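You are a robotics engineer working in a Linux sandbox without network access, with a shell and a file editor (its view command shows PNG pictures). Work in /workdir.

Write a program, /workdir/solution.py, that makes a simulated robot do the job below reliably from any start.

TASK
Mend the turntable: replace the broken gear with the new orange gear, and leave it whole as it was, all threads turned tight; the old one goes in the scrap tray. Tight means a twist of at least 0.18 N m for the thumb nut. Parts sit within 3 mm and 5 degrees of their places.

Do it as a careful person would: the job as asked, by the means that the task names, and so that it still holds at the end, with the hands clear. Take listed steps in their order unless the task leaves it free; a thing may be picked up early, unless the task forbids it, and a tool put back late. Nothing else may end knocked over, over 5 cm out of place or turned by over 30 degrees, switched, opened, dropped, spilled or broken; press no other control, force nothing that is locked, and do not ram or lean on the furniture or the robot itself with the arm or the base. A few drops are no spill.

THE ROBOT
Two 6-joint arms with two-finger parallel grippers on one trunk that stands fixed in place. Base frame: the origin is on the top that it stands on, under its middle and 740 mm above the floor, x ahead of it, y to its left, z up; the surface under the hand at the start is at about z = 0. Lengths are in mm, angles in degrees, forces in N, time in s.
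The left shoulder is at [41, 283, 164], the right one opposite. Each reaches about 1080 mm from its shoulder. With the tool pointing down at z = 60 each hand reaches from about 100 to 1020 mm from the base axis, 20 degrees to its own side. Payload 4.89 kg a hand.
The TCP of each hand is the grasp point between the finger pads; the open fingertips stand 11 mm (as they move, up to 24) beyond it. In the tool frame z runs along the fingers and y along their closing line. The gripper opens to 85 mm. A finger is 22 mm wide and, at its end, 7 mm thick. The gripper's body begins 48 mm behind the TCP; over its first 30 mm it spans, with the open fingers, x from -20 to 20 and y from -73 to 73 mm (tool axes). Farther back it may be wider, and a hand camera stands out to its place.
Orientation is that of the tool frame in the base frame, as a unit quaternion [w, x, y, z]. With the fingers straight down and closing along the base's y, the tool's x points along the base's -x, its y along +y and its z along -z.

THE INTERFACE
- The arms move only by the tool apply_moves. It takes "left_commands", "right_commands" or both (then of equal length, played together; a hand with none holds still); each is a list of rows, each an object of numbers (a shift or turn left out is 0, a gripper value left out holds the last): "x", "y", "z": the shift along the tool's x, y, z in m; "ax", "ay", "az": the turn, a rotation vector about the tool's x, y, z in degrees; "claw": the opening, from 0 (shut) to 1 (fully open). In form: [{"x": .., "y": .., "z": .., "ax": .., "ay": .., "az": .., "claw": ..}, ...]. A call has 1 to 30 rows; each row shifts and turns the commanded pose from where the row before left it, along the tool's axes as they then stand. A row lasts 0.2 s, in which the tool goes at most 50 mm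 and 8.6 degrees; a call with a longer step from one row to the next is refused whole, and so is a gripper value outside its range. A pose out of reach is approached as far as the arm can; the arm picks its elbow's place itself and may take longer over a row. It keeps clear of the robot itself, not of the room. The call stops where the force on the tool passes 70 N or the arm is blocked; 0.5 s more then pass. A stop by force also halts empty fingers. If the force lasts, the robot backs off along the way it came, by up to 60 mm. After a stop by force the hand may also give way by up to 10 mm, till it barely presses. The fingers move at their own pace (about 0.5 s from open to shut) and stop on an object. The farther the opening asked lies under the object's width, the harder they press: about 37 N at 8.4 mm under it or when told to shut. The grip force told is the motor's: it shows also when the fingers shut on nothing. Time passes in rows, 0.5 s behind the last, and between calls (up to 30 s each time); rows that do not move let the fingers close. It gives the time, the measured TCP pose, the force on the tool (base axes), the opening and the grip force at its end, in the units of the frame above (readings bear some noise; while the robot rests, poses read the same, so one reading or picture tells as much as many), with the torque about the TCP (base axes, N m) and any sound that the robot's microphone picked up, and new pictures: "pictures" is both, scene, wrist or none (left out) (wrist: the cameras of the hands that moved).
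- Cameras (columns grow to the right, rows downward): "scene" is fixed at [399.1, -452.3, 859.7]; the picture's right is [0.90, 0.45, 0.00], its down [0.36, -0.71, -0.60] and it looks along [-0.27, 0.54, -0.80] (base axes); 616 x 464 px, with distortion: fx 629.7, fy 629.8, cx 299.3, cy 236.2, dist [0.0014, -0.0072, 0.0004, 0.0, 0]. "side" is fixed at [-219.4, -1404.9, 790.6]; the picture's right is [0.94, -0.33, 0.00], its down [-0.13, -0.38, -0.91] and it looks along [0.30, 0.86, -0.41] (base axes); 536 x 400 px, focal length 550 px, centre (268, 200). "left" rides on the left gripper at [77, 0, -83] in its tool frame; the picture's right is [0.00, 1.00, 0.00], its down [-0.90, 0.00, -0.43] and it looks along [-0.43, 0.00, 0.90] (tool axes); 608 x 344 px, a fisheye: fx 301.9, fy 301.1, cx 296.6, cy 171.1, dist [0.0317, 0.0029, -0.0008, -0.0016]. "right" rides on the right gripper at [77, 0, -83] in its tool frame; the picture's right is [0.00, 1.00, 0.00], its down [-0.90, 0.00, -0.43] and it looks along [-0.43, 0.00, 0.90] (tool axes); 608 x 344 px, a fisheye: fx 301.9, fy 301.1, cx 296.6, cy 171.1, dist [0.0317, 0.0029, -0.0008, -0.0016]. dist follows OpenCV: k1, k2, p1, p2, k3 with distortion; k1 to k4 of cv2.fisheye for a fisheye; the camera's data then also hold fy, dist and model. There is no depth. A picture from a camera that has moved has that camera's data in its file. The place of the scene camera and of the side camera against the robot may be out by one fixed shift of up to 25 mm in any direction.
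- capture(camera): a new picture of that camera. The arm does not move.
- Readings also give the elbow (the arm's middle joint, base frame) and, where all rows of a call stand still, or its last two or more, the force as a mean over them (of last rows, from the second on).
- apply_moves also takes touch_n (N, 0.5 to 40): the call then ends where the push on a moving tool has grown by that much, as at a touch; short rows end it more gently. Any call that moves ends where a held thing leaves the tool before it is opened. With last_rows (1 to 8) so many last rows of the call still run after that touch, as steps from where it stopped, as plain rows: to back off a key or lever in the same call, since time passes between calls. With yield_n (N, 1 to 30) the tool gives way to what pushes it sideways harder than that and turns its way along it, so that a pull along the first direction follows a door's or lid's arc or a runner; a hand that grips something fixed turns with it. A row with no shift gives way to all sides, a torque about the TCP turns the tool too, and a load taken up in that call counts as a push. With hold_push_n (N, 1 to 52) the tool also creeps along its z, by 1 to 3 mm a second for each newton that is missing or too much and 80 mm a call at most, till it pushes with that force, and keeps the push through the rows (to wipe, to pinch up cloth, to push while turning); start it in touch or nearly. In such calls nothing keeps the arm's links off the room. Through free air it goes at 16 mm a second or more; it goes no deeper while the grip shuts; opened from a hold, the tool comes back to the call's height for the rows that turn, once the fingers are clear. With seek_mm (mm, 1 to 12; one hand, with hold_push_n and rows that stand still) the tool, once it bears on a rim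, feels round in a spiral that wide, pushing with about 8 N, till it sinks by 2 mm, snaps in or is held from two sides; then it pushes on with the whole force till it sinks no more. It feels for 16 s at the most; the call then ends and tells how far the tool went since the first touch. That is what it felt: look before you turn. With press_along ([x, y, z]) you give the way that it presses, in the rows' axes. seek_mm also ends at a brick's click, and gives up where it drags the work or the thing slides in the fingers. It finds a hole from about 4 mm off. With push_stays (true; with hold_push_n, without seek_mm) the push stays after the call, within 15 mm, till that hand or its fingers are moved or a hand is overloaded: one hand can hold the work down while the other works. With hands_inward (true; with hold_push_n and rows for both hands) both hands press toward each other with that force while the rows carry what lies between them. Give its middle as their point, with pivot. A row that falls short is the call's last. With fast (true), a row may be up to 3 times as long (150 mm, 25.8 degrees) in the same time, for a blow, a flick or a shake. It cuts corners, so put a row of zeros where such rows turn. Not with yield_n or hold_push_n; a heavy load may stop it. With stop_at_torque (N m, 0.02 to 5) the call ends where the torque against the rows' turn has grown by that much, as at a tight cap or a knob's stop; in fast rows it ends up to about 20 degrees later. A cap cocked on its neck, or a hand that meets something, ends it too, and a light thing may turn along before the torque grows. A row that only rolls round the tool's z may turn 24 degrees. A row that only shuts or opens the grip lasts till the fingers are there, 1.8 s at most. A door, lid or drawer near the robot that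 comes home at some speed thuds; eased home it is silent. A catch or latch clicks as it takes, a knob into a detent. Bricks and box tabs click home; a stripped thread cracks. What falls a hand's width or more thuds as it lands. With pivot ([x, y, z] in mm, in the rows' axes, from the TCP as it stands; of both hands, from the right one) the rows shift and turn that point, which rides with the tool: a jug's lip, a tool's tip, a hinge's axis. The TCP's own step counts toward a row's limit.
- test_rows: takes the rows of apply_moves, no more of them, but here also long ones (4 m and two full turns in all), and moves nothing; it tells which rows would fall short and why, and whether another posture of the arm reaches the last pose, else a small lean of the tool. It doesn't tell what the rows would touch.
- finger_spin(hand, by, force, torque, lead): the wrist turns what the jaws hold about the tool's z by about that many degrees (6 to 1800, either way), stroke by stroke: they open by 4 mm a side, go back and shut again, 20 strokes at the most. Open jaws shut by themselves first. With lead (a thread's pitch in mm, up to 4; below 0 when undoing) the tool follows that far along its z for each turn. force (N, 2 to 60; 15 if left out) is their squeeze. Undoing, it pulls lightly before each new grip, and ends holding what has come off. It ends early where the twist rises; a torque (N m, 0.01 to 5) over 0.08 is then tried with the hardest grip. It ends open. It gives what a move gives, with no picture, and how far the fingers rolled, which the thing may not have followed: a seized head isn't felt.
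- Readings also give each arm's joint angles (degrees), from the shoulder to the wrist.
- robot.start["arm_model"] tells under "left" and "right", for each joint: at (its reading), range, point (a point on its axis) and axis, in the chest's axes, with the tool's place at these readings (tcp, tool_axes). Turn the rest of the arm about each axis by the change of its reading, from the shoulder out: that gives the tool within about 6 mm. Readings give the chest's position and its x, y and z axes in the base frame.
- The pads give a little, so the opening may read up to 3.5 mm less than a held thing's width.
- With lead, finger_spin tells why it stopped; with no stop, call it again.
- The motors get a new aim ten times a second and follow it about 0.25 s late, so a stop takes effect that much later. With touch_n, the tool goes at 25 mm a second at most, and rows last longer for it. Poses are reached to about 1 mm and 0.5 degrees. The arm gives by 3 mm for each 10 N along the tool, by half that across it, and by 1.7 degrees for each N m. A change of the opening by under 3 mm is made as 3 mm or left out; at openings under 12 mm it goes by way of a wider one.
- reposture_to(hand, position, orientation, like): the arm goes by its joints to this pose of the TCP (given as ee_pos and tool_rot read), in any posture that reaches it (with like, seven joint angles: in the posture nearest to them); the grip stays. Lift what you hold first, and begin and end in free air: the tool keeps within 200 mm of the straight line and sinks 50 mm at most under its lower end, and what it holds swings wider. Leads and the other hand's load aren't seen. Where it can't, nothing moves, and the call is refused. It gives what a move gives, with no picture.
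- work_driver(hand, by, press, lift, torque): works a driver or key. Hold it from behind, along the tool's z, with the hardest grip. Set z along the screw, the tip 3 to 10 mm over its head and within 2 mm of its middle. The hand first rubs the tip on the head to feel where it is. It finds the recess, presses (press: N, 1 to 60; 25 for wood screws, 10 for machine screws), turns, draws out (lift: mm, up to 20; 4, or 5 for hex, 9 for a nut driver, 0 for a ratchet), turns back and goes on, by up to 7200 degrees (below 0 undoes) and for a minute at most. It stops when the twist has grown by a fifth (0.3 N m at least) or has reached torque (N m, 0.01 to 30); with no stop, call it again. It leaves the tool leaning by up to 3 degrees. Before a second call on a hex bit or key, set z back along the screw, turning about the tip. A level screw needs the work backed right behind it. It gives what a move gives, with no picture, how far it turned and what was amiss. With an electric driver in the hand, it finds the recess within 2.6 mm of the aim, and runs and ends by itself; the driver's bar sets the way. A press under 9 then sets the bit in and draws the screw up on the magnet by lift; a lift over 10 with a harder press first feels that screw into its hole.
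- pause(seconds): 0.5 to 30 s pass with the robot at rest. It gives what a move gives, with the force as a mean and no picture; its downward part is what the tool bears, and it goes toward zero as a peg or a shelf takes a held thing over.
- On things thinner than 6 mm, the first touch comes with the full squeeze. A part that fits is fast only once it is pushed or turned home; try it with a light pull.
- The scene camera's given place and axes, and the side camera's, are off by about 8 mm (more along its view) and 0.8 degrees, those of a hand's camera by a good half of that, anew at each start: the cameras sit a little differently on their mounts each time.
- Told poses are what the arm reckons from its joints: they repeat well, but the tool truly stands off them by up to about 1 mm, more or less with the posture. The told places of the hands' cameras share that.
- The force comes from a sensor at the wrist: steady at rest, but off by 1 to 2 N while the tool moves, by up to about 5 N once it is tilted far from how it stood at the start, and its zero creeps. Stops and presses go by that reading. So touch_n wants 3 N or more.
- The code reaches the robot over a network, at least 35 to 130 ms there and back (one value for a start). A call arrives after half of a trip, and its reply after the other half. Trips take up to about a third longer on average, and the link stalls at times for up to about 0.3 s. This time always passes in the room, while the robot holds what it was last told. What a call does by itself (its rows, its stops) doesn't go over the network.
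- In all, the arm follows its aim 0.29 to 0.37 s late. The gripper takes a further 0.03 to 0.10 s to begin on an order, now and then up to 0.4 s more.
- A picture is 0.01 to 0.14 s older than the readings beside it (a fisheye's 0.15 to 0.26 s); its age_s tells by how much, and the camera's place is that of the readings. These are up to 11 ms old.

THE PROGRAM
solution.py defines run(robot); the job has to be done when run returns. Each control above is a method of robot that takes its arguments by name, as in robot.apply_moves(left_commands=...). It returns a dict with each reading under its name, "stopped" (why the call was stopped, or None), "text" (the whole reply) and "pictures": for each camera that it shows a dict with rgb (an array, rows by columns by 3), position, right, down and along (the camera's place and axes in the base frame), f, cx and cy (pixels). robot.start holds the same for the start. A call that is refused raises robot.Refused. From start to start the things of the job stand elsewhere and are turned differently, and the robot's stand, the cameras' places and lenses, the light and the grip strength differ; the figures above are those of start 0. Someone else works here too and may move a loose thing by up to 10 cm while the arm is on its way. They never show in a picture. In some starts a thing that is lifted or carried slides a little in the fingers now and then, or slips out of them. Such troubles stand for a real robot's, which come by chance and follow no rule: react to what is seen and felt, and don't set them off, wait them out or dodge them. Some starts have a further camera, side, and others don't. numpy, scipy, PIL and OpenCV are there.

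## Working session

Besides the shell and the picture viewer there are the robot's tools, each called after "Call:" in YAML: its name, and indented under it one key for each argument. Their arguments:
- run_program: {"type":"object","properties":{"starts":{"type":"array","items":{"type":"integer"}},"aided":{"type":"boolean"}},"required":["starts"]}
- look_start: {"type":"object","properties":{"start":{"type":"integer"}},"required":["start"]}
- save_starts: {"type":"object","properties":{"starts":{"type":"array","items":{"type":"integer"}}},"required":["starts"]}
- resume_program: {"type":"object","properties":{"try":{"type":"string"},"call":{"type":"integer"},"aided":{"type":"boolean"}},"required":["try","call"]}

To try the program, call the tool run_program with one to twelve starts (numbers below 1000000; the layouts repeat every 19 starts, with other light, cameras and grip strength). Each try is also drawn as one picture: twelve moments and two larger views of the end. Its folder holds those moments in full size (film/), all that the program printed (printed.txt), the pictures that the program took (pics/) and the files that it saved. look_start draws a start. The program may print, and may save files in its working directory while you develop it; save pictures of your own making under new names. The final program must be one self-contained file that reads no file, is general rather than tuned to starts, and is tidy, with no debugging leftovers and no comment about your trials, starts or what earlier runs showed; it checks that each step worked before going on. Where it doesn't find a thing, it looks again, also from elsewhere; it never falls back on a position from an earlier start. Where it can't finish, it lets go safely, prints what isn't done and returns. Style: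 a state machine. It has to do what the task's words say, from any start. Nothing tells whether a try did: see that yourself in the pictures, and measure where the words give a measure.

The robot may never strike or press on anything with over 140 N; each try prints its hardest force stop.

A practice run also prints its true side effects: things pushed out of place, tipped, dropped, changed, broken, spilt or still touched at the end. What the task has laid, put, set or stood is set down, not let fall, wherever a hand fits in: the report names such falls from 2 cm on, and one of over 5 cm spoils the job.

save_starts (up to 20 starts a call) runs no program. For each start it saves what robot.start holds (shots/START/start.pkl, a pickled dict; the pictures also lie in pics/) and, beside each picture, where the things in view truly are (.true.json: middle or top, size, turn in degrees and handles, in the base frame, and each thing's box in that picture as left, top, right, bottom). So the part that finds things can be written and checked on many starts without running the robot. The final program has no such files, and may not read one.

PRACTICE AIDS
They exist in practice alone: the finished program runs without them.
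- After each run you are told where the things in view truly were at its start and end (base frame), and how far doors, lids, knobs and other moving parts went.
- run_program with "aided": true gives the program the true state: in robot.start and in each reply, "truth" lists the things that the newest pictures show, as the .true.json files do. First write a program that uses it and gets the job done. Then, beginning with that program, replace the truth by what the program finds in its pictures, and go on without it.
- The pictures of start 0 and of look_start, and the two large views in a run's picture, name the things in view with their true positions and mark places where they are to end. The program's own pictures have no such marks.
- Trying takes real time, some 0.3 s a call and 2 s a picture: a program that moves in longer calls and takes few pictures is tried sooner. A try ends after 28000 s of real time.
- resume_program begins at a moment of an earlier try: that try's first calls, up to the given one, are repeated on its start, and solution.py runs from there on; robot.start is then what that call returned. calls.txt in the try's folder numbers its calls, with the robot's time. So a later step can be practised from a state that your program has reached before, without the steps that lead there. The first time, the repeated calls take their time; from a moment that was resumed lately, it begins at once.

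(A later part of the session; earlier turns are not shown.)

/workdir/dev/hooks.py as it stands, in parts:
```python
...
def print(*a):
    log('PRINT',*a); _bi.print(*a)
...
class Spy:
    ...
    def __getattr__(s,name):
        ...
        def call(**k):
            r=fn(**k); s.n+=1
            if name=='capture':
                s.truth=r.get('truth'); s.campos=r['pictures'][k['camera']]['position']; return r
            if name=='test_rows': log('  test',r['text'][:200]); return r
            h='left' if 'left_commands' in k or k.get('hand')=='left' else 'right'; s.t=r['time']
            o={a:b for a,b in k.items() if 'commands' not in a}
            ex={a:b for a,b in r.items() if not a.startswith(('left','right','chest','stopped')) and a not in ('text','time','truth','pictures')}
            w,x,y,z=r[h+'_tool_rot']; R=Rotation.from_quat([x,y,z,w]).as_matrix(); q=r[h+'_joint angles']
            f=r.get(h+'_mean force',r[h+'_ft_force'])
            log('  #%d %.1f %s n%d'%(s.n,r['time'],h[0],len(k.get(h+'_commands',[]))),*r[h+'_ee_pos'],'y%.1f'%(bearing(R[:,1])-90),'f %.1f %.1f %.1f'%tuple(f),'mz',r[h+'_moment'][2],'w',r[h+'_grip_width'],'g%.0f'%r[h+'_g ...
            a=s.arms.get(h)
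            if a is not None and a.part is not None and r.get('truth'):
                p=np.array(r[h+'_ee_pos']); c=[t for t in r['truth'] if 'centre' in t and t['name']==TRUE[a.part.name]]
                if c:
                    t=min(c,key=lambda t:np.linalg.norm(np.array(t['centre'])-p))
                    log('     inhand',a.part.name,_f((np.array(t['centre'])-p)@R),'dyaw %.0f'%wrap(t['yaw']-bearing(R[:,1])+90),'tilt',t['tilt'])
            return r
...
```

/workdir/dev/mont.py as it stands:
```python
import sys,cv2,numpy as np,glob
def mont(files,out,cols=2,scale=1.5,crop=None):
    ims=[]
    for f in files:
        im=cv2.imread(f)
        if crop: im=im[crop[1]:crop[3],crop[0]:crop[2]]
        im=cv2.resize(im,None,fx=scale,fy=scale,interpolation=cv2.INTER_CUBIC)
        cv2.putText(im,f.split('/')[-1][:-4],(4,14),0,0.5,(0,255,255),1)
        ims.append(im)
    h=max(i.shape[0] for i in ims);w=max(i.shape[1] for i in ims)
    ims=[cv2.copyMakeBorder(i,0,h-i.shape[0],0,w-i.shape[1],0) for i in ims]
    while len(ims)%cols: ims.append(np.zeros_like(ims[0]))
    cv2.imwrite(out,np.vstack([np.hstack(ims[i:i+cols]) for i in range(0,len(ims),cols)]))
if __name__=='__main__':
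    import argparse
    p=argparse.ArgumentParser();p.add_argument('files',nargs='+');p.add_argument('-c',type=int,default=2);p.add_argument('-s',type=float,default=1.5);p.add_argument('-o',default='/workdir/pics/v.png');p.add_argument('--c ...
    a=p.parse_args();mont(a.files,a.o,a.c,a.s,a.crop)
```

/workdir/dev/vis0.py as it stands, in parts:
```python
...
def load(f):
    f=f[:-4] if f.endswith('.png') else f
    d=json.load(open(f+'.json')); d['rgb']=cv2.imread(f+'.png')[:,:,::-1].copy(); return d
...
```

Call:
run_program:
  starts: [1,2,4,5,6,7,8,9,11,12,13,14]
  aided: true

```text
start 1: the program ran to its end; ended at 725 s after 365 calls; force stops 0; side effects: none; picture: runs/009_start1/film.png
truly, at the start (base frame, mm): teal gear middle [270.0, 90.0, 85.0], turned -90.0 degrees; orange gear middle [167.0, 192.0, 13.0], turned 16.0 degrees; blue bridge middle [270.0, 50.0, 82.0], turned -90.0 degrees; dotted platter middle [270.0, 90.0, 120.0], turned -90.0 degrees; thumb nut middle [270.0, -40.0, 94.0], turned -90.0 degrees; broken gear middle [270.0, 43.0, 63.0], turned -90.0 degrees; scrap tray top [281.0, -199.0, 4.0], turned -108.0 degrees; leaflet middle [565.0, 105.0, 133.0], turned -80.0 degrees; turntable housing middle [270.0, 50.0, 49.0], turned -90.0 degrees; scrap tray middle [281.0, -199.0, 11.0], turned -108.0 degrees
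truly, at the end (base frame, mm): teal gear middle [270.0, 90.0, 85.0], turned -90.0 degrees; orange gear middle [270.0, 43.0, 63.0], turned 14.0 degrees; blue bridge middle [433.0, -172.0, 5.0], turned -90.0 degrees; dotted platter middle [312.0, 272.0, 13.0], turned -90.0 degrees; thumb nut middle [396.0, -16.0, 8.0], turned -157.0 degrees; thumb nut middle [396.0, 57.0, 8.0], turned -158.0 degrees; broken gear middle [285.0, -196.0, 17.0], turned -90.0 degrees; scrap tray top [281.0, -199.0, 4.0], turned -108.0 degrees; scrap tray middle [281.0, -199.0, 11.0], turned -108.0 degrees
fit the new gear: the new gear is not in its seat
fit the new gear: the new gear was not found
fit the new gear: the new gear was not found
fit the new gear: the new gear was not found
fit the new gear: the new gear was not found
fit the new gear: the new gear was not found
not done from: fit the new gear

start 2: the program ran to its end; ended at 179 s after 93 calls; force stops 0; side effects: none; picture: runs/009_start2/film.png
truly, at the start (base frame, mm): teal gear middle [220.0, 240.0, 85.0], turned -90.0 degrees; orange gear middle [410.0, 268.0, 13.0], turned 159.0 degrees; blue bridge middle [220.0, 200.0, 82.0], turned -90.0 degrees; dotted platter middle [220.0, 240.0, 120.0], turned -90.0 degrees; thumb nut middle [220.0, 110.0, 94.0], turned -90.0 degrees; broken gear middle [220.0, 193.0, 63.0], turned -90.0 degrees; scrap tray top [306.0, -93.0, 4.0], turned -92.0 degrees; turntable housing middle [220.0, 200.0, 49.0], turned -90.0 degrees; leaflet middle [563.0, 110.0, 133.0], turned -91.0 degrees; scrap tray middle [306.0, -93.0, 11.0], turned -92.0 degrees
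truly, at the end (base frame, mm): teal gear middle [231.0, 242.0, 85.0], turned -99.0 degrees; orange gear middle [410.0, 268.0, 13.0], turned 159.0 degrees; blue bridge middle [227.0, 202.0, 82.0], turned -94.0 degrees; dotted platter middle [135.0, 267.0, 41.0], turned -168.0 degrees; thumb nut middle [234.0, 292.0, 94.0], turned -91.0 degrees; thumb nut middle [220.0, 112.0, 94.0], turned -94.0 degrees; broken gear middle [227.0, 195.0, 63.0], turned -91.0 degrees; scrap tray top [306.0, -93.0, 4.0], turned -92.0 degrees; turntable housing middle [227.0, 202.0, 49.0], turned -94.0 degrees; leaflet middle [563.0, 110.0, 133.0], turned -91.0 degrees
find the turntable: the left arm was stopped
find the turntable: the turntable was not found
find the turntable: the turntable was not found
find the turntable: the turntable was not found
find the turntable: the turntable was not found
find the turntable: the turntable was not found
not done from: find the turntable

start 4: the program ran to its end; ended at 519 s after 269 calls; force stops 0; side effects: none; picture: runs/009_start4/film.png
truly, at the start (base frame, mm): teal gear middle [270.0, 190.0, 85.0], turned -90.0 degrees; orange gear middle [130.0, 304.0, 13.0], turned -179.0 degrees; blue bridge middle [270.0, 150.0, 82.0], turned -90.0 degrees; dotted platter middle [270.0, 190.0, 120.0], turned -90.0 degrees; thumb nut middle [270.0, 240.0, 94.0], turned -90.0 degrees; thumb nut middle [270.0, 60.0, 94.0], turned -90.0 degrees; broken gear middle [270.0, 143.0, 63.0], turned -90.0 degrees; scrap tray top [354.0, -194.0, 4.0], turned -74.0 degrees; leaflet middle [522.0, 207.0, 133.0], turned -91.0 degrees; filament spool middle [620.0, 710.0, 32.0], turned -90.0 degrees; scrap tray middle [354.0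, -194.0, 11.0], turned -74.0 degrees; turntable housing middle [270.0, 150.0, 49.0], turned -90.0 degrees
truly, at the end (base frame, mm): teal gear middle [269.0, 190.0, 85.0], turned -90.0 degrees; orange gear middle [130.0, 304.0, 13.0], turned -179.0 degrees; blue bridge middle [503.0, -184.0, 5.0], turned -90.0 degrees; dotted platter middle [192.0, -76.0, 13.0], turned -90.0 degrees; thumb nut middle [144.0, 81.0, 8.0], turned -105.0 degrees; thumb nut middle [144.0, 153.0, 8.0], turned -91.0 degrees; broken gear middle [359.0, -191.0, 17.0], turned -90.0 degrees; scrap tray top [354.0, -194.0, 4.0], turned -74.0 degrees; turntable housing middle [269.0, 150.0, 49.0], turned -90.0 degrees; leaflet middle [522.0, 207.0, 133.0], turned -91.0 degrees
fit the new gear: the right hand did not get to [130. 343. 261.]
fit the new gear: the right hand did not get to [130. 343. 261.]
fit the new gear: the right hand did not get to [130. 343. 261.]
fit the new gear: the right hand did not get to [130. 343. 261.]
fit the new gear: the right hand did not get to [130. 343. 261.]
fit the new gear: the right hand did not get to [130. 343. 261.]
not done from: fit the new gear

start 5: the program ran to its end; ended at 2 s after 3 calls; force stops 0; side effects: none; picture: runs/009_start5/film.png
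truly, at the start (base frame, mm): teal gear middle [220.0, 40.0, 85.0], turned -90.0 degrees; orange gear middle [293.0, 187.0, 13.0], turned -90.0 degrees; blue bridge middle [220.0, 0.0, 82.0], turned -90.0 degrees; dotted platter middle [220.0, 40.0, 120.0], turned -90.0 degrees; thumb nut middle [220.0, -90.0, 94.0], turned -90.0 degrees; broken gear middle [220.0, -7.0, 63.0], turned -90.0 degrees; scrap tray top [166.0, -210.0, 4.0], turned -103.0 degrees; leaflet middle [496.0, -22.0, 133.0], turned -76.0 degrees
truly, at the end (base frame, mm): teal gear middle [220.0, 40.0, 85.0], turned -90.0 degrees; orange gear middle [293.0, 187.0, 13.0], turned -90.0 degrees; blue bridge middle [220.0, 0.0, 82.0], turned -90.0 degrees; dotted platter middle [220.0, 40.0, 120.0], turned -90.0 degrees; thumb nut middle [220.0, -90.0, 94.0], turned -90.0 degrees; broken gear middle [220.0, -7.0, 63.0], turned -90.0 degrees; scrap tray top [166.0, -210.0, 4.0], turned -103.0 degrees; leaflet middle [496.0, -22.0, 133.0], turned -76.0 degrees
y", line 878, in swing_left_arm
    if arm.follow(path):
       ~~~~~~~~~~^^^^^^
  File "solution.py", line 584, in follow
    stopped = self.send(rows, **options)
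  File "solution.py", line 572, in send
    reply = self.robot.apply_moves(**{f'{self.side}_commands': rows}, **options)
  File "solution.py", line 1365, in call
    r=fn(**k); s.n+=1
           ~~~~~~~~~~~~^^
Refused: row 1 steps farther than a row can; nothing moved

start 6: the program ran to its end; ended at 3 s after 3 calls; force stops 0; side effects: none; picture: runs/009_start6/film.png
truly, at the start (base frame, mm): teal gear middle [320.0, 90.0, 85.0], turned -90.0 degrees; orange gear middle [441.0, 109.0, 13.0], turned 62.0 degrees; blue bridge middle [320.0, 50.0, 82.0], turned -90.0 degrees; dotted platter middle [320.0, 90.0, 120.0], turned -90.0 degrees; thumb nut middle [320.0, -40.0, 94.0], turned -90.0 degrees; broken gear middle [320.0, 43.0, 63.0], turned -90.0 degrees; scrap tray top [378.0, -149.0, 4.0], turned -166.0 degrees; leaflet middle [648.0, 30.0, 133.0], turned -106.0 degrees; scrap tray middle [378.0, -149.0, 11.0], turned -166.0 degrees; filament spool middle [670.0, 610.0, 32.0], turned -90.0 degrees; turntable housing middle [320.0, 50.0, 49.0], turned -90.0 degrees
truly, at the end (base frame, mm): teal gear middle [320.0, 90.0, 85.0], turned -90.0 degrees; orange gear middle [441.0, 109.0, 13.0], turned 62.0 degrees; blue bridge middle [320.0, 50.0, 82.0], turned -90.0 degrees; dotted platter middle [320.0, 90.0, 120.0], turned -90.0 degrees; thumb nut middle [320.0, -40.0, 94.0], turned -90.0 degrees; broken gear middle [320.0, 43.0, 63.0], turned -90.0 degrees; scrap tray top [378.0, -149.0, 4.0], turned -166.0 degrees; leaflet middle [648.0, 30.0, 133.0], turned -106.0 degrees; scrap tray middle [378.0, -149.0, 11.0], turned -166.0 degrees
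y", line 878, in swing_left_arm
    if arm.follow(path):
       ~~~~~~~~~~^^^^^^
  File "solution.py", line 584, in follow
    stopped = self.send(rows, **options)
  File "solution.py", line 572, in send
    reply = self.robot.apply_moves(**{f'{self.side}_commands': rows}, **options)
  File "solution.py", line 1365, in call
    r=fn(**k); s.n+=1
           ~~~~~~~~~~~~^^
Refused: row 1 steps farther than a row can; nothing moved

start 7: the program ran to its end; ended at 940 s after 487 calls; force stops 0; side effects: none; picture: runs/009_start7/film.png
truly, at the start (base frame, mm): teal gear middle [270.0, 190.0, 85.0], turned -90.0 degrees; orange gear middle [315.0, 364.0, 13.0], turned -131.0 degrees; blue bridge middle [270.0, 150.0, 82.0], turned -90.0 degrees; dotted platter middle [270.0, 190.0, 120.0], turned -90.0 degrees; thumb nut middle [270.0, 240.0, 94.0], turned -90.0 degrees; thumb nut middle [270.0, 60.0, 94.0], turned -90.0 degrees; broken gear middle [270.0, 143.0, 63.0], turned -90.0 degrees; scrap tray top [418.0, -167.0, 4.0], turned -113.0 degrees; leaflet middle [593.0, 205.0, 133.0], turned -108.0 degrees; scrap tray middle [418.0, -167.0, 11.0], turned -113.0 degrees; turntable housing middle [270.0, 150.0, 49.0], turned -90.0 degrees
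truly, at the end (base frame, mm): teal gear middle [269.0, 190.0, 85.0], turned -90.0 degrees; orange gear middle [269.0, 143.0, 63.0], turned -141.0 degrees; blue bridge middle [269.0, 149.0, 81.0], turned -89.0 degrees; dotted platter middle [269.0, 190.0, 120.0], turned -90.0 degrees; thumb nut middle [269.0, 240.0, 94.0], turned -23.0 degrees; thumb nut middle [269.0, 60.0, 94.0], turned -39.0 degrees; broken gear middle [422.0, -164.0, 17.0], turned -90.0 degrees; scrap tray top [418.0, -167.0, 4.0], turned -113.0 degrees; turntable housing middle [269.0, 150.0, 49.0], turned -90.0 degrees; leaflet middle [593.0, 205.0, 133.0], turned -108.0 degrees

start 8: the program ran to its end; ended at 1078 s after 579 calls; force stops 0; side effects: none; picture: runs/009_start8/film.png
truly, at the start (base frame, mm): teal gear middle [320.0, 90.0, 85.0], turned -90.0 degrees; orange gear middle [539.0, 299.0, 13.0], turned -60.0 degrees; blue bridge middle [320.0, 50.0, 82.0], turned -90.0 degrees; dotted platter middle [320.0, 90.0, 120.0], turned -90.0 degrees; thumb nut middle [320.0, 140.0, 94.0], turned -90.0 degrees; thumb nut middle [320.0, -40.0, 94.0], turned -90.0 degrees; broken gear middle [320.0, 43.0, 63.0], turned -90.0 degrees; scrap tray top [366.0, -142.0, 4.0], turned -62.0 degrees; leaflet middle [674.0, -56.0, 133.0], turned -92.0 degrees; scrap tray middle [366.0, -142.0, 11.0], turned -62.0 degrees; filament spool middle [670.0, 610.0, 32.0], turned -90.0 degrees; turntable housing middle [320.0, 50.0, 49.0], turned -90.0 degrees
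truly, at the end (base frame, mm): teal gear middle [319.0, 90.0, 85.0], turned -96.0 degrees; orange gear middle [318.0, 43.0, 63.0], turned -64.0 degrees; blue bridge middle [318.0, 49.0, 81.0], turned -91.0 degrees; dotted platter middle [319.0, 90.0, 120.0], turned -99.0 degrees; thumb nut middle [320.0, 139.0, 94.0], turned -43.0 degrees; thumb nut middle [316.0, -41.0, 94.0], turned -51.0 degrees; broken gear middle [368.0, -142.0, 17.0], turned -90.0 degrees; scrap tray top [366.0, -142.0, 4.0], turned -62.0 degrees; turntable housing middle [318.0, 49.0, 49.0], turned -91.0 degrees; scrap tray middle [366.0, -142.0, 11.0], turned -62.0 degrees; leaflet middle [674.0, -56.0, 133.0], turned -92.0 degrees

start 9: the program ran to its end; ended at 330 s after 168 calls; force stops 1, the hardest at 78 N; side effects: none; picture: runs/009_start9/film.png
truly, at the start (base frame, mm): teal gear middle [220.0, 90.0, 85.0], turned -90.0 degrees; orange gear middle [272.0, 285.0, 13.0], turned 53.0 degrees; blue bridge middle [220.0, 50.0, 82.0], turned -90.0 degrees; dotted platter middle [220.0, 90.0, 120.0], turned -90.0 degrees; thumb nut middle [220.0, -40.0, 94.0], turned -90.0 degrees; broken gear middle [220.0, 43.0, 63.0], turned -90.0 degrees; scrap tray top [341.0, -241.0, 4.0], turned -117.0 degrees; leaflet middle [502.0, 70.0, 133.0], turned -87.0 degrees; scrap tray middle [341.0, -241.0, 11.0], turned -117.0 degrees; filament spool middle [570.0, 610.0, 32.0], turned -90.0 degrees; stepper motor middle [600.0, -530.0, 31.0], turned -75.0 degrees
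truly, at the end (base frame, mm): teal gear middle [220.0, 90.0, 85.0], turned -90.0 degrees; orange gear middle [272.0, 285.0, 13.0], turned 53.0 degrees; blue bridge middle [220.0, 50.0, 82.0], turned -90.0 degrees; dotted platter middle [528.0, -280.0, 13.0], turned -90.0 degrees; thumb nut middle [348.0, -64.0, 8.0], turned -102.0 degrees; thumb nut middle [348.0, 9.0, 8.0], turned -101.0 degrees; broken gear middle [220.0, 43.0, 63.0], turned -90.0 degrees; scrap tray top [341.0, -241.0, 4.0], turned -117.0 degrees; stepper motor middle [600.0, -530.0, 31.0], turned -75.0 degrees; leaflet middle [502.0, 70.0, 133.0], turned -87.0 degrees
take off the bridge: the right hand did not get to [ 712. -244.  291.]
take off the bridge: the right hand did not get to [ 712. -244.  289.]
take off the bridge: the right hand did not get to [ 712. -244.  289.]
take off the bridge: the right hand did not get to [ 712. -244.  291.]
take off the bridge: the right hand did not get to [ 712. -244.  291.]
take off the bridge: the right hand did not get to [ 712. -244.  294.]
not done from: take off the bridge

start 11: the program ran to its end; ended at 718 s after 364 calls; force stops 0; side effects: none; picture: runs/009_start11/film.png
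truly, at the start (base frame, mm): teal gear middle [320.0, 140.0, 85.0], turned -90.0 degrees; orange gear middle [262.0, 266.0, 13.0], turned 3.0 degrees; blue bridge middle [320.0, 100.0, 82.0], turned -90.0 degrees; dotted platter middle [320.0, 140.0, 120.0], turned -90.0 degrees; thumb nut middle [320.0, 190.0, 94.0], turned -90.0 degrees; thumb nut middle [320.0, 10.0, 94.0], turned -90.0 degrees; broken gear middle [320.0, 93.0, 63.0], turned -90.0 degrees; scrap tray top [278.0, -107.0, 4.0], turned -65.0 degrees; leaflet middle [637.0, -21.0, 133.0], turned -98.0 degrees; filament spool middle [670.0, 660.0, 32.0], turned -90.0 degrees; scrap tray middle [278.0, -107.0, 11.0], turned -65.0 degrees; turntable housing middle [320.0, 100.0, 49.0], turned -90.0 degrees
truly, at the end (base frame, mm): teal gear middle [319.0, 140.0, 85.0], turned -90.0 degrees; orange gear middle [320.0, 93.0, 63.0], turned 15.0 degrees; blue bridge middle [492.0, -387.0, 5.0], turned -120.0 degrees; dotted platter middle [408.0, -256.0, 13.0], turned -90.0 degrees; thumb nut middle [455.0, 104.0, 8.0], turned -103.0 degrees; thumb nut middle [192.0, 104.0, 8.0], turned -112.0 degrees; broken gear middle [280.0, -103.0, 17.0], turned -90.0 degrees; scrap tray top [278.0, -107.0, 4.0], turned -65.0 degrees; scrap tray middle [278.0, -107.0, 11.0], turned -65.0 degrees
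fit the new gear: the fingers missed the new gear
fit the new gear: the new gear is not in its seat
fit the new gear: the new gear was not found
fit the new gear: the new gear was not found
fit the new gear: the new gear was not found
fit the new gear: the new gear was not found
not done from: fit the new gear

start 12: the program ran to its end; ended at 2 s after 3 calls; force stops 0; side effects: none; picture: runs/009_start12/film.png
truly, at the start (base frame, mm): teal gear middle [320.0, 40.0, 85.0], turned -90.0 degrees; orange gear middle [215.0, 57.0, 13.0], turned 151.0 degrees; blue bridge middle [320.0, 0.0, 82.0], turned -90.0 degrees; dotted platter middle [320.0, 40.0, 120.0], turned -90.0 degrees; thumb nut middle [320.0, 90.0, 94.0], turned -90.0 degrees; thumb nut middle [320.0, -90.0, 94.0], turned -90.0 degrees; broken gear middle [320.0, -7.0, 63.0], turned -90.0 degrees; scrap tray top [429.0, -271.0, 4.0], turned -66.0 degrees; leaflet middle [671.0, 24.0, 133.0], turned -74.0 degrees; turntable housing middle [320.0, 0.0, 49.0], turned -90.0 degrees; stepper motor middle [700.0, -580.0, 31.0], turned -75.0 degrees; scrap tray middle [429.0, -271.0, 11.0], turned -66.0 degrees
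truly, at the end (base frame, mm): teal gear middle [320.0, 40.0, 85.0], turned -90.0 degrees; orange gear middle [215.0, 57.0, 13.0], turned 151.0 degrees; blue bridge middle [320.0, 0.0, 82.0], turned -90.0 degrees; dotted platter middle [320.0, 40.0, 120.0], turned -90.0 degrees; thumb nut middle [320.0, 90.0, 94.0], turned -90.0 degrees; thumb nut middle [320.0, -90.0, 94.0], turned -90.0 degrees; broken gear middle [320.0, -7.0, 63.0], turned -90.0 degrees; scrap tray top [429.0, -271.0, 4.0], turned -66.0 degrees; leaflet middle [671.0, 24.0, 133.0], turned -74.0 degrees; stepper motor middle [700.0, -580.0, 31.0], turned -75.0 degrees; scrap tray middle [429.0, -271.0, 11.0], turned -66.0 degrees
y", line 878, in swing_left_arm
    if arm.follow(path):
       ~~~~~~~~~~^^^^^^
  File "solution.py", line 584, in follow
    stopped = self.send(rows, **options)
  File "solution.py", line 572, in send
    reply = self.robot.apply_moves(**{f'{self.side}_commands': rows}, **options)
  File "solution.py", line 1365, in call
    r=fn(**k); s.n+=1
           ~~~~~~~~~~~~^^
Refused: row 1 steps farther than a row can; nothing moved

start 13: the program ran to its end; ended at 1116 s after 639 calls; force stops 0; side effects: none; picture: runs/009_start13/film.png
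truly, at the start (base frame, mm): teal gear middle [320.0, 140.0, 85.0], turned -90.0 degrees; orange gear middle [355.0, 317.0, 13.0], turned 129.0 degrees; blue bridge middle [320.0, 100.0, 82.0], turned -90.0 degrees; dotted platter middle [320.0, 140.0, 120.0], turned -90.0 degrees; thumb nut middle [320.0, 190.0, 94.0], turned -90.0 degrees; thumb nut middle [320.0, 10.0, 94.0], turned -90.0 degrees; broken gear middle [320.0, 93.0, 63.0], turned -90.0 degrees; scrap tray top [314.0, -192.0, 4.0], turned -56.0 degrees; leaflet middle [597.0, 10.0, 133.0], turned -92.0 degrees; filament spool middle [670.0, 660.0, 32.0], turned -90.0 degrees; turntable housing middle [320.0, 100.0, 49.0], turned -90.0 degrees; scrap tray middle [314.0, -192.0, 11.0], turned -56.0 degrees
truly, at the end (base frame, mm): teal gear middle [320.0, 140.0, 85.0], turned -90.0 degrees; orange gear middle [320.0, 93.0, 63.0], turned 141.0 degrees; blue bridge middle [320.0, 99.0, 81.0], turned -90.0 degrees; dotted platter middle [320.0, 140.0, 120.0], turned -93.0 degrees; thumb nut middle [320.0, 190.0, 94.0], turned -74.0 degrees; thumb nut middle [320.0, 10.0, 94.0], turned -24.0 degrees; broken gear middle [317.0, -190.0, 17.0], turned -90.0 degrees; scrap tray top [314.0, -192.0, 4.0], turned -56.0 degrees; turntable housing middle [320.0, 100.0, 49.0], turned -90.0 degrees; leaflet middle [597.0, 10.0, 133.0], turned -92.0 degrees; scrap tray middle [314.0, -192.0, 11.0], turned -56.0 degrees

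start 14: the program ran to its end; ended at 1041 s after 565 calls; force stops 0; side effects: none; picture: runs/009_start14/film.png
truly, at the start (base frame, mm): teal gear middle [220.0, 140.0, 85.0], turned -90.0 degrees; orange gear middle [253.0, 319.0, 13.0], turned -49.0 degrees; blue bridge middle [220.0, 100.0, 82.0], turned -90.0 degrees; dotted platter middle [220.0, 140.0, 120.0], turned -90.0 degrees; thumb nut middle [220.0, 190.0, 94.0], turned -90.0 degrees; thumb nut middle [220.0, 10.0, 94.0], turned -90.0 degrees; broken gear middle [220.0, 93.0, 63.0], turned -90.0 degrees; scrap tray top [269.0, -127.0, 4.0], turned -87.0 degrees; leaflet middle [479.0, 51.0, 133.0], turned -81.0 degrees; filament spool middle [570.0, 660.0, 32.0], turned -90.0 degrees; scrap tray middle [269.0, -127.0, 11.0], turned -87.0 degrees
truly, at the end (base frame, mm): teal gear middle [221.0, 138.0, 85.0], turned -92.0 degrees; orange gear middle [220.0, 91.0, 63.0], turned -41.0 degrees; blue bridge middle [220.0, 97.0, 81.0], turned -92.0 degrees; dotted platter middle [221.0, 138.0, 120.0], turned -91.0 degrees; thumb nut middle [222.0, 187.0, 94.0], turned -79.0 degrees; thumb nut middle [218.0, 8.0, 94.0], turned -68.0 degrees; broken gear middle [271.0, -124.0, 17.0], turned -90.0 degrees; scrap tray top [269.0, -127.0, 4.0], turned -87.0 degrees; turntable housing middle [220.0, 98.0, 49.0], turned -91.0 degrees; leaflet middle [479.0, 51.0, 133.0], turned -81.0 degrees; scrap tray middle [269.0, -127.0, 11.0], turned -87.0 degrees
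```

```bash
cd /workdir/runs && for s in 2 5 6 12; do echo == $s; grep -v '^  truth' 009_start$s/log.txt | head -7 | cut -c1-330; done; cd ../dev; python3 - <<'EOF'
import pickle,numpy as np
for s in range(19):
    d=pickle.load(open(f'/workdir/shots/{s}/start.pkl','rb'))
    print(s,*[(d[h+'_ee_pos'],np.round(d[h+'_tool_rot'],2).tolist()) for h in ('left','right')],np.round(d['left_joint angles']).astype(int).tolist(),np.round(d['right_joint angles']).astype(int).tolist())
EOF
```

```text
== 2
STATE find the turntable call 0 t 0 housing None cpu 0
  #1 1.0 r n1 388.3 9.1 400.4 y-0.1 f 0.1 0.2 -0.1 mz -0.01 w 85.3 g0   
  #2 2.5 l n4 236.8 308.1 419.8 y-0.1 f 0.4 0.4 -0.2 mz -0.01 w 85.3 g0   
  #3 5.6 l n30 308.0 546.6 420.9 y50.6 f 0.1 0.8 -0.9 mz -0.01 w 85.3 g0  {'the left upper arm leant on something, up to 43 N': '', 'hardest press of base, trunk or arm so far': '35 N', 'stops so far': 1} STOP the arm was blocked (upper arm on something outside); the commanded pose is now the measured one
PRINT find the turntable: the left arm was stopped
STATE find the turntable call 3 t 5.6 housing None cpu 0
  #4 6.6 r n1 388.4 9.3 400.4 y0.0 f 0.4 0.4 -0.2 mz -0.01 w 85.3 g0  {'hardest press of base, trunk or arm so far': '35 N', 'stops so far': 1} 
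== 5
STATE find the turntable call 0 t 0 housing None cpu 0
  #1 1.1 r n2 508.3 -237.9 400.3 y0.0 f 0.2 0.1 -0.7 mz -0.01 w 85.2 g0   
  #2 2.1 l n2 542.2 142.8 419.9 y-0.0 f 0.0 0.2 -0.2 mz 0.0 w 85.2 g0   
Traceback (most recent call last):
  File "solution.py", line 1431, in run
    else: EXTRA(job) if 'EXTRA' in globals() else job.run()
                                                  ~~~~~~~^^
== 6
STATE find the turntable call 0 t 0 housing None cpu 0
  #1 1.2 r n2 532.8 -174.2 399.8 y-0.1 f -0.6 -0.6 -0.3 mz 0.0 w 85.3 g0   
  #2 2.5 l n3 662.7 302.7 420.0 y-0.1 f 0.2 0.2 -0.9 mz -0.01 w 85.3 g0   
Traceback (most recent call last):
  File "solution.py", line 1431, in run
    else: EXTRA(job) if 'EXTRA' in globals() else job.run()
                                                  ~~~~~~~^^
== 12
STATE find the turntable call 0 t 0 housing None cpu 0
  #1 1.1 r n2 601.8 -378.9 399.8 y0.0 f 0.4 0.0 0.1 mz -0.01 w 85.3 g0   
  #2 2.4 l n3 540.1 151.6 420.2 y0.0 f -0.2 -0.2 -0.2 mz -0.01 w 85.3 g0   
Traceback (most recent call last):
  File "solution.py", line 1431, in run
    else: EXTRA(job) if 'EXTRA' in globals() else job.run()
                                                  ~~~~~~~^^
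0 ([514.0, 223.0, 285.3], [-0.0, 0.0, 1.0, 0.0]) ([507.2, -237.9, 260.1], [-0.0, 0.0, 1.0, -0.0]) [8, -1, 0, 100, 99, 90, 8] [6, -2, 0, 105, 103, 90, 6]
1 ([500.6, 254.1, 327.7], [0.0, -0.0, 1.0, 0.0]) ([548.6, -117.2, 331.9], [0.0, 0.0, 1.0, 0.0]) [4, -6, 0, 98, 93, 90, 4] [18, 9, 0, 82, 91, 90, 18]
2 ([236.5, 308.1, 284.4], [0.0, 0.0, 1.0, 0.0]) ([388.4, 9.0, 362.2], [0.0, 0.0, 1.0, 0.0]) [-7, -49, 0, 127, 78, 90, -7] [38, 4, 0, 83, 88, 90, 38]
3 ([518.4, 547.4, 329.9], [0.0, 0.0, 1.0, 0.0]) ([382.9, 62.8, 318.5], [0.0, 0.0, 1.0, 0.0]) [-32, -5, 0, 97, 92, 90, -32] [43, 10, 0, 83, 93, 90, 43]
4 ([499.6, 470.7, 275.6], [0.0, 0.0, 1.0, 0.0]) ([560.3, -33.5, 309.5], [0.0, 0.0, 1.0, 0.0]) [-24, -9, 0, 108, 100, 90, -24] [26, 17, 0, 76, 93, 90, 25]
5 ([542.6, 142.7, 331.5], [0.0, 0.0, 1.0, 0.0]) ([508.5, -238.0, 312.4], [0.0, 0.0, 1.0, 0.0]) [16, 6, 0, 85, 92, 90, 16] [6, -4, 0, 98, 95, 90, 6]
6 ([662.8, 303.4, 297.6], [0.0, 0.0, 1.0, 0.0]) ([533.0, -174.5, 315.8], [0.0, 0.0, 1.0, 0.0]) [-2, 15, 0, 80, 95, 90, -2] [13, 3, 0, 91, 94, 90, 13]
7 ([457.9, 386.2, 330.0], [0.0, 0.0, 1.0, 0.0]) ([559.4, -32.6, 330.3], [0.0, -0.0, 1.0, 0.0]) [-15, -16, 0, 106, 90, 90, -15] [26, 17, 0, 72, 90, 90, 26]
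8 ([638.6, 332.0, 313.8], [-0.0, 0.0, 1.0, 0.0]) ([544.3, -136.1, 300.9], [0.0, 0.0, 1.0, 0.0]) [-5, 11, 0, 83, 94, 90, -4] [16, 7, 0, 89, 96, 90, 17]
9 ([613.7, 327.3, 258.1], [0.0, 0.0, 1.0, 0.0]) ([523.6, -201.9, 298.1], [0.0, 0.0, 1.0, 0.0]) [-4, 8, 0, 94, 102, 90, -4] [10, 1, 0, 96, 97, 90, 10]
10 ([525.5, 527.1, 286.2], [-0.0, 0.0, 1.0, 0.0]) ([386.2, 45.9, 350.1], [0.0, 0.0, 1.0, 0.0]) [-29, -4, 0, 103, 99, 90, -29] [41, 8, 0, 81, 89, 90, 42]
11 ([587.7, 432.6, 292.4], [0.0, 0.0, 1.0, 0.0]) ([549.9, -110.7, 332.9], [0.0, 0.0, 1.0, 0.0]) [-16, 3, 0, 95, 98, 90, -16] [19, 10, 0, 82, 91, 90, 19]
12 ([540.1, 151.9, 294.0], [0.0, 0.0, 1.0, 0.0]) ([602.2, -378.9, 345.7], [0.0, 0.0, 1.0, 0.0]) [15, 6, 0, 91, 97, 90, 15] [-10, 5, 0, 85, 90, 90, -10]
13 ([572.9, 402.2, 309.9], [0.0, 0.0, 1.0, 0.0]) ([556.1, -74.9, 352.8], [0.0, 0.0, 1.0, 0.0]) [-13, 1, 0, 95, 95, 90, -13] [22, 13, 0, 74, 88, 90, 22]
14 ([485.3, 382.7, 258.2], [0.0, 0.0, 1.0, 0.0]) ([560.7, -24.8, 328.7], [0.0, 0.0, 1.0, 0.0]) [-13, -11, 0, 113, 102, 90, -13] [26, 18, 0, 72, 90, 90, 26]
15 ([545.8, 127.8, 307.5], [0.0, 0.0, 1.0, -0.0]) ([603.7, -305.8, 339.4], [0.0, 0.0, 1.0, 0.0]) [17, 8, 0, 87, 95, 90, 17] [-2, 6, 0, 84, 91, 90, -2]
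16 ([536.4, 166.1, 340.0], [0.0, -0.0, 1.0, 0.0]) ([513.7, -343.5, 335.5], [0.0, 0.0, 1.0, 0.0]) [14, 4, 0, 87, 91, 90, 14] [-7, -7, 0, 98, 91, 90, -7]
17 ([519.1, 357.6, 289.2], [0.0, 0.0, 1.0, 0.0]) ([600.8, -139.6, 302.5], [0.0, 0.0, 1.0, 0.0]) [-9, -6, 0, 104, 98, 90, -9] [15, 14, 0, 81, 95, 90, 15]
18 ([507.9, 338.8, 365.7], [0.0, -0.0, 1.0, 0.0]) ([554.7, -83.7, 363.0], [0.0, 0.0, 1.0, 0.0]) [-7, -8, 0, 94, 87, 90, -7] [21, 12, 0, 74, 86, 90, 21]
```

View /workdir/runs/009_start2/film.png

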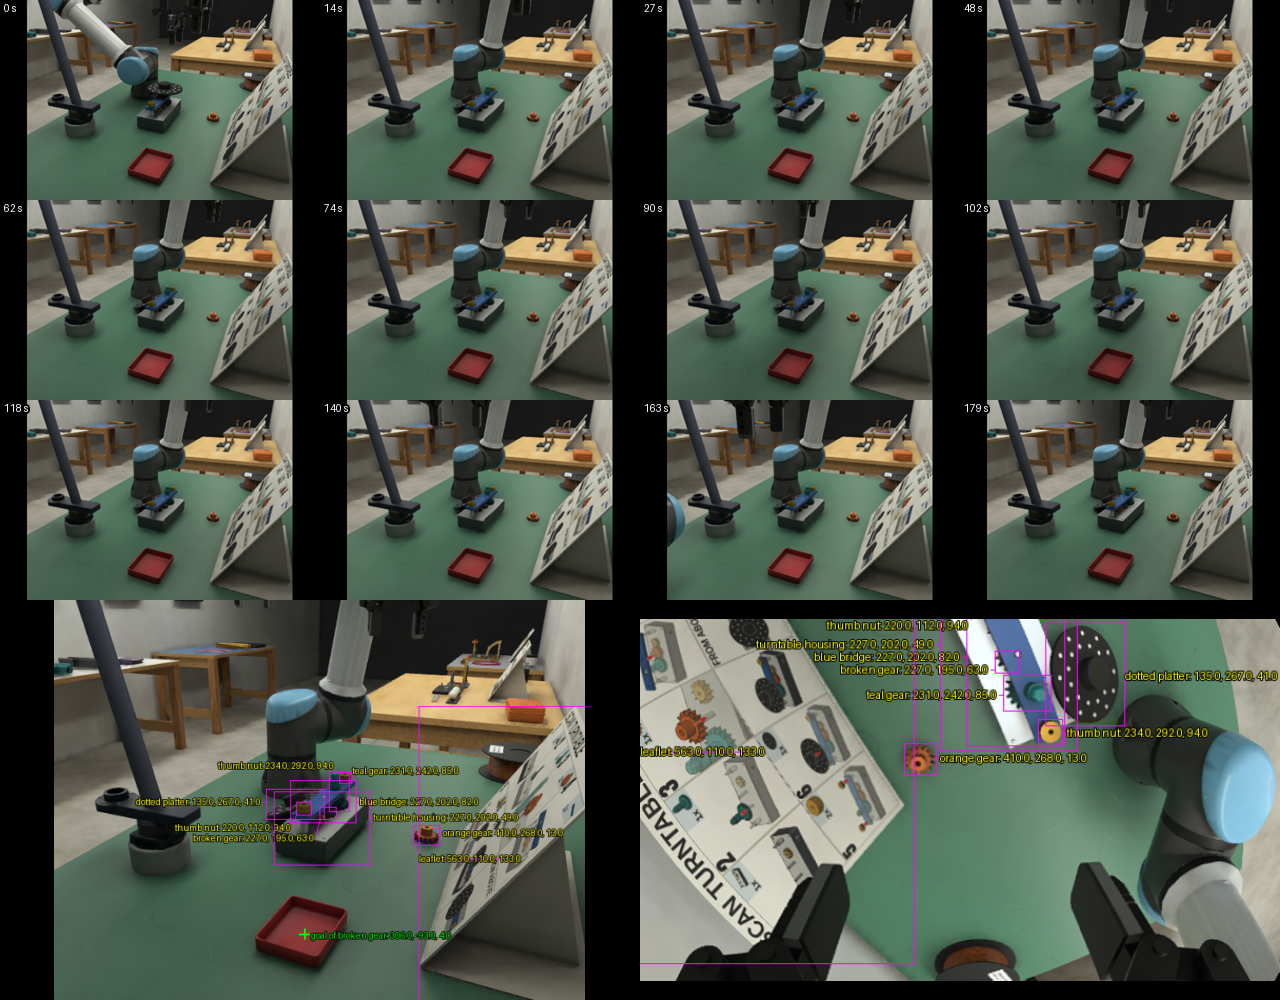

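```bash
cd /workdir/runs && python3 - <<'EOF'
import pickle
d=pickle.load(open('/workdir/shots/0/start.pkl','rb'))
m=d['arm_model']['left']
print(m if not isinstance(m,dict) else {k:(v if k!='joints' else [(j['at'],j['range']) for j in v]) for k,v in m.items()})
EOF
for s in 4 9; do echo == $s; grep -v '^  truth' 009_start$s/log.txt | grep -B7 -m1 PRINT | cut -c1-420; done; for s in 1 11; do echo == $s;  grep -B7 'PRINT.*not in its seat' 009_start$s/log.txt | cut -c1-200; done; echo; grep -B12 -A8 'PRINT.*missed' 009_start11/log.txt | cut -c1-200;  grep -h -E 'PRINT|DROP' 009_start{7,8,13,14}/log.txt
```

```text
{'at': [7.77, -1.4, 0.0, 100.35, 98.84, 90.08, 7.66], 'range': [[-170.0, 170.0], [-95.0, 112.0], [0.0, 0.0], [2.0, 164.0], [-66.0, 273.0], [-170.0, 170.0], [-175.0, 175.0]], 'point': [[60.0, 420.0, 0.0], [41.3, 283.3, 0.0], [41.3, 283.3, 0.0], [48.8, 414.5, 424.9], [432.4, 362.1, 363.9], [415.3, 236.3, 363.9], [514.2, 223.0, 263.7]], 'axis': [[0.0, 0.0, -1.0], [0.1351, 0.9908, 0.0], [0.0, 0.0, 0.0], [0.1351, 0.9908, 0.0], [-0.1351, -0.9908, 0.0], [0.9908, -0.1351, -0.002], [0.0018, -0.0017, 1.0]], 'slides': [False, False, False, False, False, False, False], 'tcp': [513.9, 223.2, 121.7], 'tool_axes': [[-1.0, 0.0018, 0.0018], [0.0018, 1.0, 0.0017], [-0.0018, 0.0017, -1.0]]}
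== 4
  #215 408.4 r n23 333.8 142.7 172.4 y-0.1 f 0.2 0.3 0.4 mz 0.0 w 85.2 g0  {'head pan, tilt': [4.5, 66.4]} 
  #216 409.8 r n4 333.9 142.8 149.8 y-0.0 f 0.7 0.5 0.5 mz 0.0 w 85.2 g0  {'head pan, tilt': [4.5, 66.4]} 
  tooth_phase V217 (268.86,106.38,62.00) 10 [13 15.50] brass => [1.42 0.36]
  tooth_phase V217 (268.93,189.58,62.00) 18 [23.70 26] teal => [0.74 0.42]
  grip_yaw right new gear => [89.95 10.21]
  #218 411.4 r n3 333.9 142.6 261.4 y0.0 f -0.1 0.1 -0.4 mz -0.01 w 85.2 g0  {'head pan, tilt': [4.5, 66.4]} 
  #219 413.8 r n12 188.7 284.5 260.2 y64.0 f 1.2 0.1 -0.2 mz 0.0 w 85.2 g0  {'head pan, tilt': [4.5, 66.4]} 
PRINT fit the new gear: the right hand did not get to [130. 343. 261.]
== 9
  #159 317.8 r n1 348.1 -64.3 53.5 y-269.8 f 1.0 -0.8 0.0 mz -0.01 w 40.6 g0   
  #160 318.9 r n1 348.5 -64.0 54.0 y-269.8 f 0.6 -0.7 -0.1 mz -0.01 w 55.4 g0   
  #161 320.2 r n3 348.2 -64.0 160.7 y-269.8 f 0.9 -0.5 -0.6 mz -0.01 w 55.4 g0   
STATE take off the bridge call 161 t 320.2 housing P(220.5,49.6,0.0 y89.9 t0.0) cpu 6
  free_place bridge => P(672.0,-244.0,0.0 y89.9 t0.0)
  #162 321.8 r n3 348.3 -63.9 290.8 y-269.8 f 0.5 -0.3 -0.2 mz 0.0 w 55.4 g0   
  #163 324.9 r n12 705.9 -240.2 288.6 y0.1 f -24.2 13.9 -5.1 mz 0.3 w 85.0 g0   
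PRINT take off the bridge: the right hand did not get to [ 712. -244.  291.]
== 1
  #235 450.3 r n26 229.9 49.9 171.8 y-180.3 f 1.0 -0.5 0.1 mz -0.01 w 85.2 g0   
  fit_outline [V234 V236] arr P(270.1,49.8,0.0 y89.8 t0.0) arr (0.00,0.00,1.00) => [P(270.3,49.7,0.0 y89.9 t0.0) 0.76]
  fit_outline [V234 V236] arr P(270.3,42.9,50.0 y89.9 t0.0) (0.00,0.00,1.00) => [P(270.3,42.9,50.3 y89.9 t0.0) 0.55]
  fit_outline [V234 V236] arr P(270.3,42.9,53.0 y89.9 t0.0) (0.00,0.00,1.00) => [P(270.3,42.9,50.3 y89.9 t0.0) 0.56]
  fit_outline [V234 V236] arr P(270.3,42.9,56.0 y89.9 t0.0) (0.00,0.00,1.00) => [P(270.3,42.9,60.7 y89.9 t0.0) 0.57]
  fit_outline [V234 V236] arr P(270.3,42.9,62.0 y89.9 t0.0) (0.00,0.00,1.00) => [P(270.3,42.9,60.7 y89.9 t0.0) 0.57]
  seen_height [V234 V236] new gear => 10.69
PRINT fit the new gear: the new gear is not in its seat
== 11
  #260 500.2 r n26 359.8 99.4 171.3 y0.5 f -0.8 0.2 -0.4 mz -0.02 w 84.8 g0  {'head pan, tilt': [5.8, 62.4]} 
  fit_outline [V259 V261] arr P(319.9,99.2,0.0 y90.3 t0.0) arr (0.00,0.00,1.00) => [P(319.8,99.4,0.0 y90.3 t0.0) 0.86]
  fit_outline [V259 V261] arr P(319.8,92.6,50.0 y90.3 t0.0) (0.00,0.00,1.00) => [P(319.8,92.6,49.9 y90.3 t0.0) 0.49]
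  fit_outline [V259 V261] arr P(319.8,92.6,53.0 y90.3 t0.0) (0.00,0.00,1.00) => [P(319.8,92.6,60.0 y90.3 t0.0) 0.56]
  fit_outline [V259 V261] arr P(319.8,92.6,56.0 y90.3 t0.0) (0.00,0.00,1.00) => [P(319.8,92.6,60.0 y90.3 t0.0) 0.55]
  fit_outline [V259 V261] arr P(319.8,92.6,62.0 y90.3 t0.0) (0.00,0.00,1.00) => [P(319.8,92.6,60.1 y90.3 t0.0) 0.55]
  seen_height [V259 V261] new gear => 10.01
PRINT fit the new gear: the new gear is not in its seat

  #215 412.1 r n15 262.1 304.6 159.8 y90.0 f -0.6 0.5 -0.4 mz -0.02 w 85.3 g0  {'head pan, tilt': [5.8, 62.4]} 
  spot_part V216 new gear (261.98,264.12) 200 => [P(262.2,265.1,0.0 y45.0 t0.0)]
  fit_outline [V216] arr P(262.2,265.1,0.0 y45.0 t0.0) arr [] [1.50 1.00] => [P(262.2,265.4,0.0 y45.0 t0.0) 0.95]
  tooth_phase V216 (262.23,265.42,9.00) 14 [19 22] orange => [2.45 0.80]
  grip_yaw right new gear => [90.26 30.98]
  #217 413.9 r n1 262.1 265.1 159.9 y90.0 f -0.5 0.3 -0.3 mz -0.02 w 42.4 g0  {'head pan, tilt': [5.8, 62.4]} 
  #218 415.1 r n3 262.5 265.9 61.9 y90.0 f -0.7 0.1 -0.4 mz -0.01 w 42.4 g0  {'head pan, tilt': [5.8, 62.4]} 
  #219 416.6 r n4 262.5 265.9 62.5 y-269.5 f -0.6 0.4 -0.3 mz -0.02 w 42.4 g0  {'head pan, tilt': [5.8, 62.4]} 
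  #220 418.3 r n4 262.5 265.9 62.5 y-269.5 f -0.8 0.3 -0.4 mz -0.02 w 42.4 g0  {'head pan, tilt': [5.8, 62.4]} 
  #221 419.8 r n4 262.4 265.2 62.3 y-269.5 f -0.6 0.4 -0.4 mz -0.03 w 42.4 g0  {'head pan, tilt': [5.8, 62.4]} 
  #222 421.5 r n1 261.3 264.9 38.2 y-269.5 f -0.6 0.3 -0.2 mz -0.01 w 42.4 g0 {'touch_n': 6} {'head pan, tilt': [5.8, 62.4]} 
  #223 423.2 r n3 261.8 264.9 38.1 y-269.5 f -0.8 0.3 0.1 mz -0.01 w 0.0 g26  {'head pan, tilt': [5.8, 62.4]} 
PRINT fit the new gear: the fingers missed the new gear
  #224 424.5 r n1 261.8 264.9 38.1 y-269.5 f -0.8 0.3 0.2 mz -0.02 w 40.0 g0  {'head pan, tilt': [5.8, 62.4]} 
  #225 425.8 r n3 261.4 265.0 160.1 y-269.5 f -0.8 0.2 -0.5 mz -0.04 w 40.0 g0  {'head pan, tilt': [5.8, 62.4]} 
STATE fit the new gear call 225 t 425.8 housing P(319.8,99.2,0.0 y90.3 t0.0) cpu 7
  truth [('teal gear', [320.0, 140.0, 85.0], -90.0, 0), ('orange gear', [262.0, 266.0, 13.0], 3.0, 0), ('blue bridge', [492.0, -387.0, 5.0], -120.0, 0), ('dotted platter', [408.0, -256.0, 13.0], -90.0
  #226 426.7 r n1 261.5 265.1 171.6 y-269.5 f -0.7 0.3 0.0 mz -0.05 w 40.0 g0  {'head pan, tilt': [5.8, 62.4]} 
  #227 430.4 r n15 279.4 99.5 171.4 y-180.1 f -0.6 0.0 -0.6 mz -0.03 w 84.8 g0  {'head pan, tilt': [5.8, 62.4]} 
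  #229 436.4 r n26 360.2 98.7 171.6 y0.3 f -0.7 0.2 -0.1 mz -0.02 w 84.8 g0  {'head pan, tilt': [5.8, 62.4]} 
  fit_outline [V228 V230] arr P(319.8,99.2,0.0 y90.3 t0.0) arr (0.00,0.00,1.00) => [P(319.9,99.2,0.0 y90.3 t0.0) 0.75]
```

```bash
cd /workdir/dev && sed -i "s/a not in ('text','time','truth','pictures')/a not in ('text','time','truth','pictures','head pan, tilt')/" hooks.py && cat > inh.py <<'EOF'
import sys,re,numpy as np
for f in sys.argv[1:]:
    prev=None; out=[]
    for l in open(f):
        if l.startswith('  #'): call=l.split()[0]
        m=re.match(r'\s+inhand (.*) \((.*)\) dyaw (\S+) tilt (\S+)',l)
        if l.startswith('STATE'): prev=None
        if m:
            v=np.array(eval(m[2])); 
            if prev is not None and (np.linalg.norm(v-prev[0])>1.8 or abs(float(m[4])-prev[1])>1.5): out.append(f'{call} {m[1]} {np.round(v-prev[0],1)} tilt {prev[1]}->{m[4]}')
            prev=(v,float(m[4]))
    print(f.split('/')[-2],*out[:12],sep='\n    ')
EOF
python3 inh.py ../runs/009_start{1,4,7,8,9,11,13,14}/log.txt; cd ../runs; grep -A14 -m1 'inhand' 009_start7/log.txt | cut -c1-120; for s in 7 8 13 14; do grep STATE 009_start$s/log.txt | awk '{for(i=1;i<=NF;i++) if($i=="call") printf "%s ", $(i+1); }END{print ""}'; done
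```

```text
009_start1
009_start4
009_start7
    #253 bridge [ 0.  -0.1  0.1] tilt 0.0->2
    #254 bridge [ 0.1 -0.3 -0.2] tilt 2.0->0
    #372 near nut [ 2.3  0.4 -0.1] tilt 1.0->1
009_start8
009_start9
009_start11
009_start13
009_start14
     inhand platter (-0.58,-0.83,19.30) dyaw -180 tilt 0
  tool_pose right P(240.0,-76.0,0.0 y0.1 t0.0) => [(240.09,-76.23,32.10) 90.00 (0.00,0.00,0.00)]
  #46 78.8 r n11 238.9 -76.4 106.0 y90.0 f -0.5 0.0 -1.4 mz 0.02 w 46.0 g42   
     inhand platter (-0.43,-1.13,19.00) dyaw -180 tilt 0
  #47 79.9 r n2 239.7 -76.0 57.2 y90.0 f -0.5 0.2 -0.8 mz 0.02 w 46.0 g43   
     inhand platter (-0.08,-0.33,19.20) dyaw -180 tilt 0
  #48 81.9 r n1 239.8 -75.8 31.7 y90.0 f -0.2 0.1 -0.1 mz 0.0 w 46.0 g42 {'touch_n': 3.5}  STOP the force on the tool 
     inhand platter (-0.83,-1.23,18.70) dyaw -180 tilt 0
  #49 83.0 r n1 239.8 -75.8 31.7 y90.0 f 0.1 0.1 0.0 mz 0.01 w 60.1 g0   
  #50 83.8 r n1 239.5 -76.2 66.7 y90.0 f 0.1 -0.1 0.1 mz -0.03 w 60.1 g0   
  #51 85.2 r n3 239.6 -76.1 171.9 y90.0 f 0.0 0.3 0.0 mz -0.01 w 60.1 g0   
  #52 88.8 r n15 310.0 149.8 171.8 y-0.2 f -0.3 0.3 -0.0 mz 0.01 w 85.1 g0   
  #54 94.8 r n26 229.4 149.2 171.9 y-180.3 f -0.1 0.1 -0.1 mz -0.02 w 85.1 g0   
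  fit_outline [V53 V55] arr P(269.2,149.8,0.0 y90.0 t0.0) arr (0.00,0.00,1.00) => [P(269.4,149.7,0.0 y90.0 t0.0) 0.83]
  fit_outline [V53 V55] arr P(270.3,190.2,120.0 y85.0 t0.0) arr (0.00,0.00,1.00) [1.20 0.80] => [P(269.7,190.2,120.0 y88
0 22 31 55 109 161 185 208 239 261 288 356 382 460 
0 22 31 54 108 160 183 206 236 257 281 448 473 552 
0 22 31 55 107 159 181 206 236 257 283 503 530 615 
0 22 31 54 106 160 182 207 238 263 288 442 466 537 
```

```bash
cd /workdir/dev && ls ../runs/009_start9/film | tail -4; python3 mont.py ../shots/9/pics/*scene.png $(ls ../runs/009_start9/film/*.png | tail -3) -c 2 -s 1
```

```text
08_192s.png
09_248s.png
10_294s.png
11_330s.png
```

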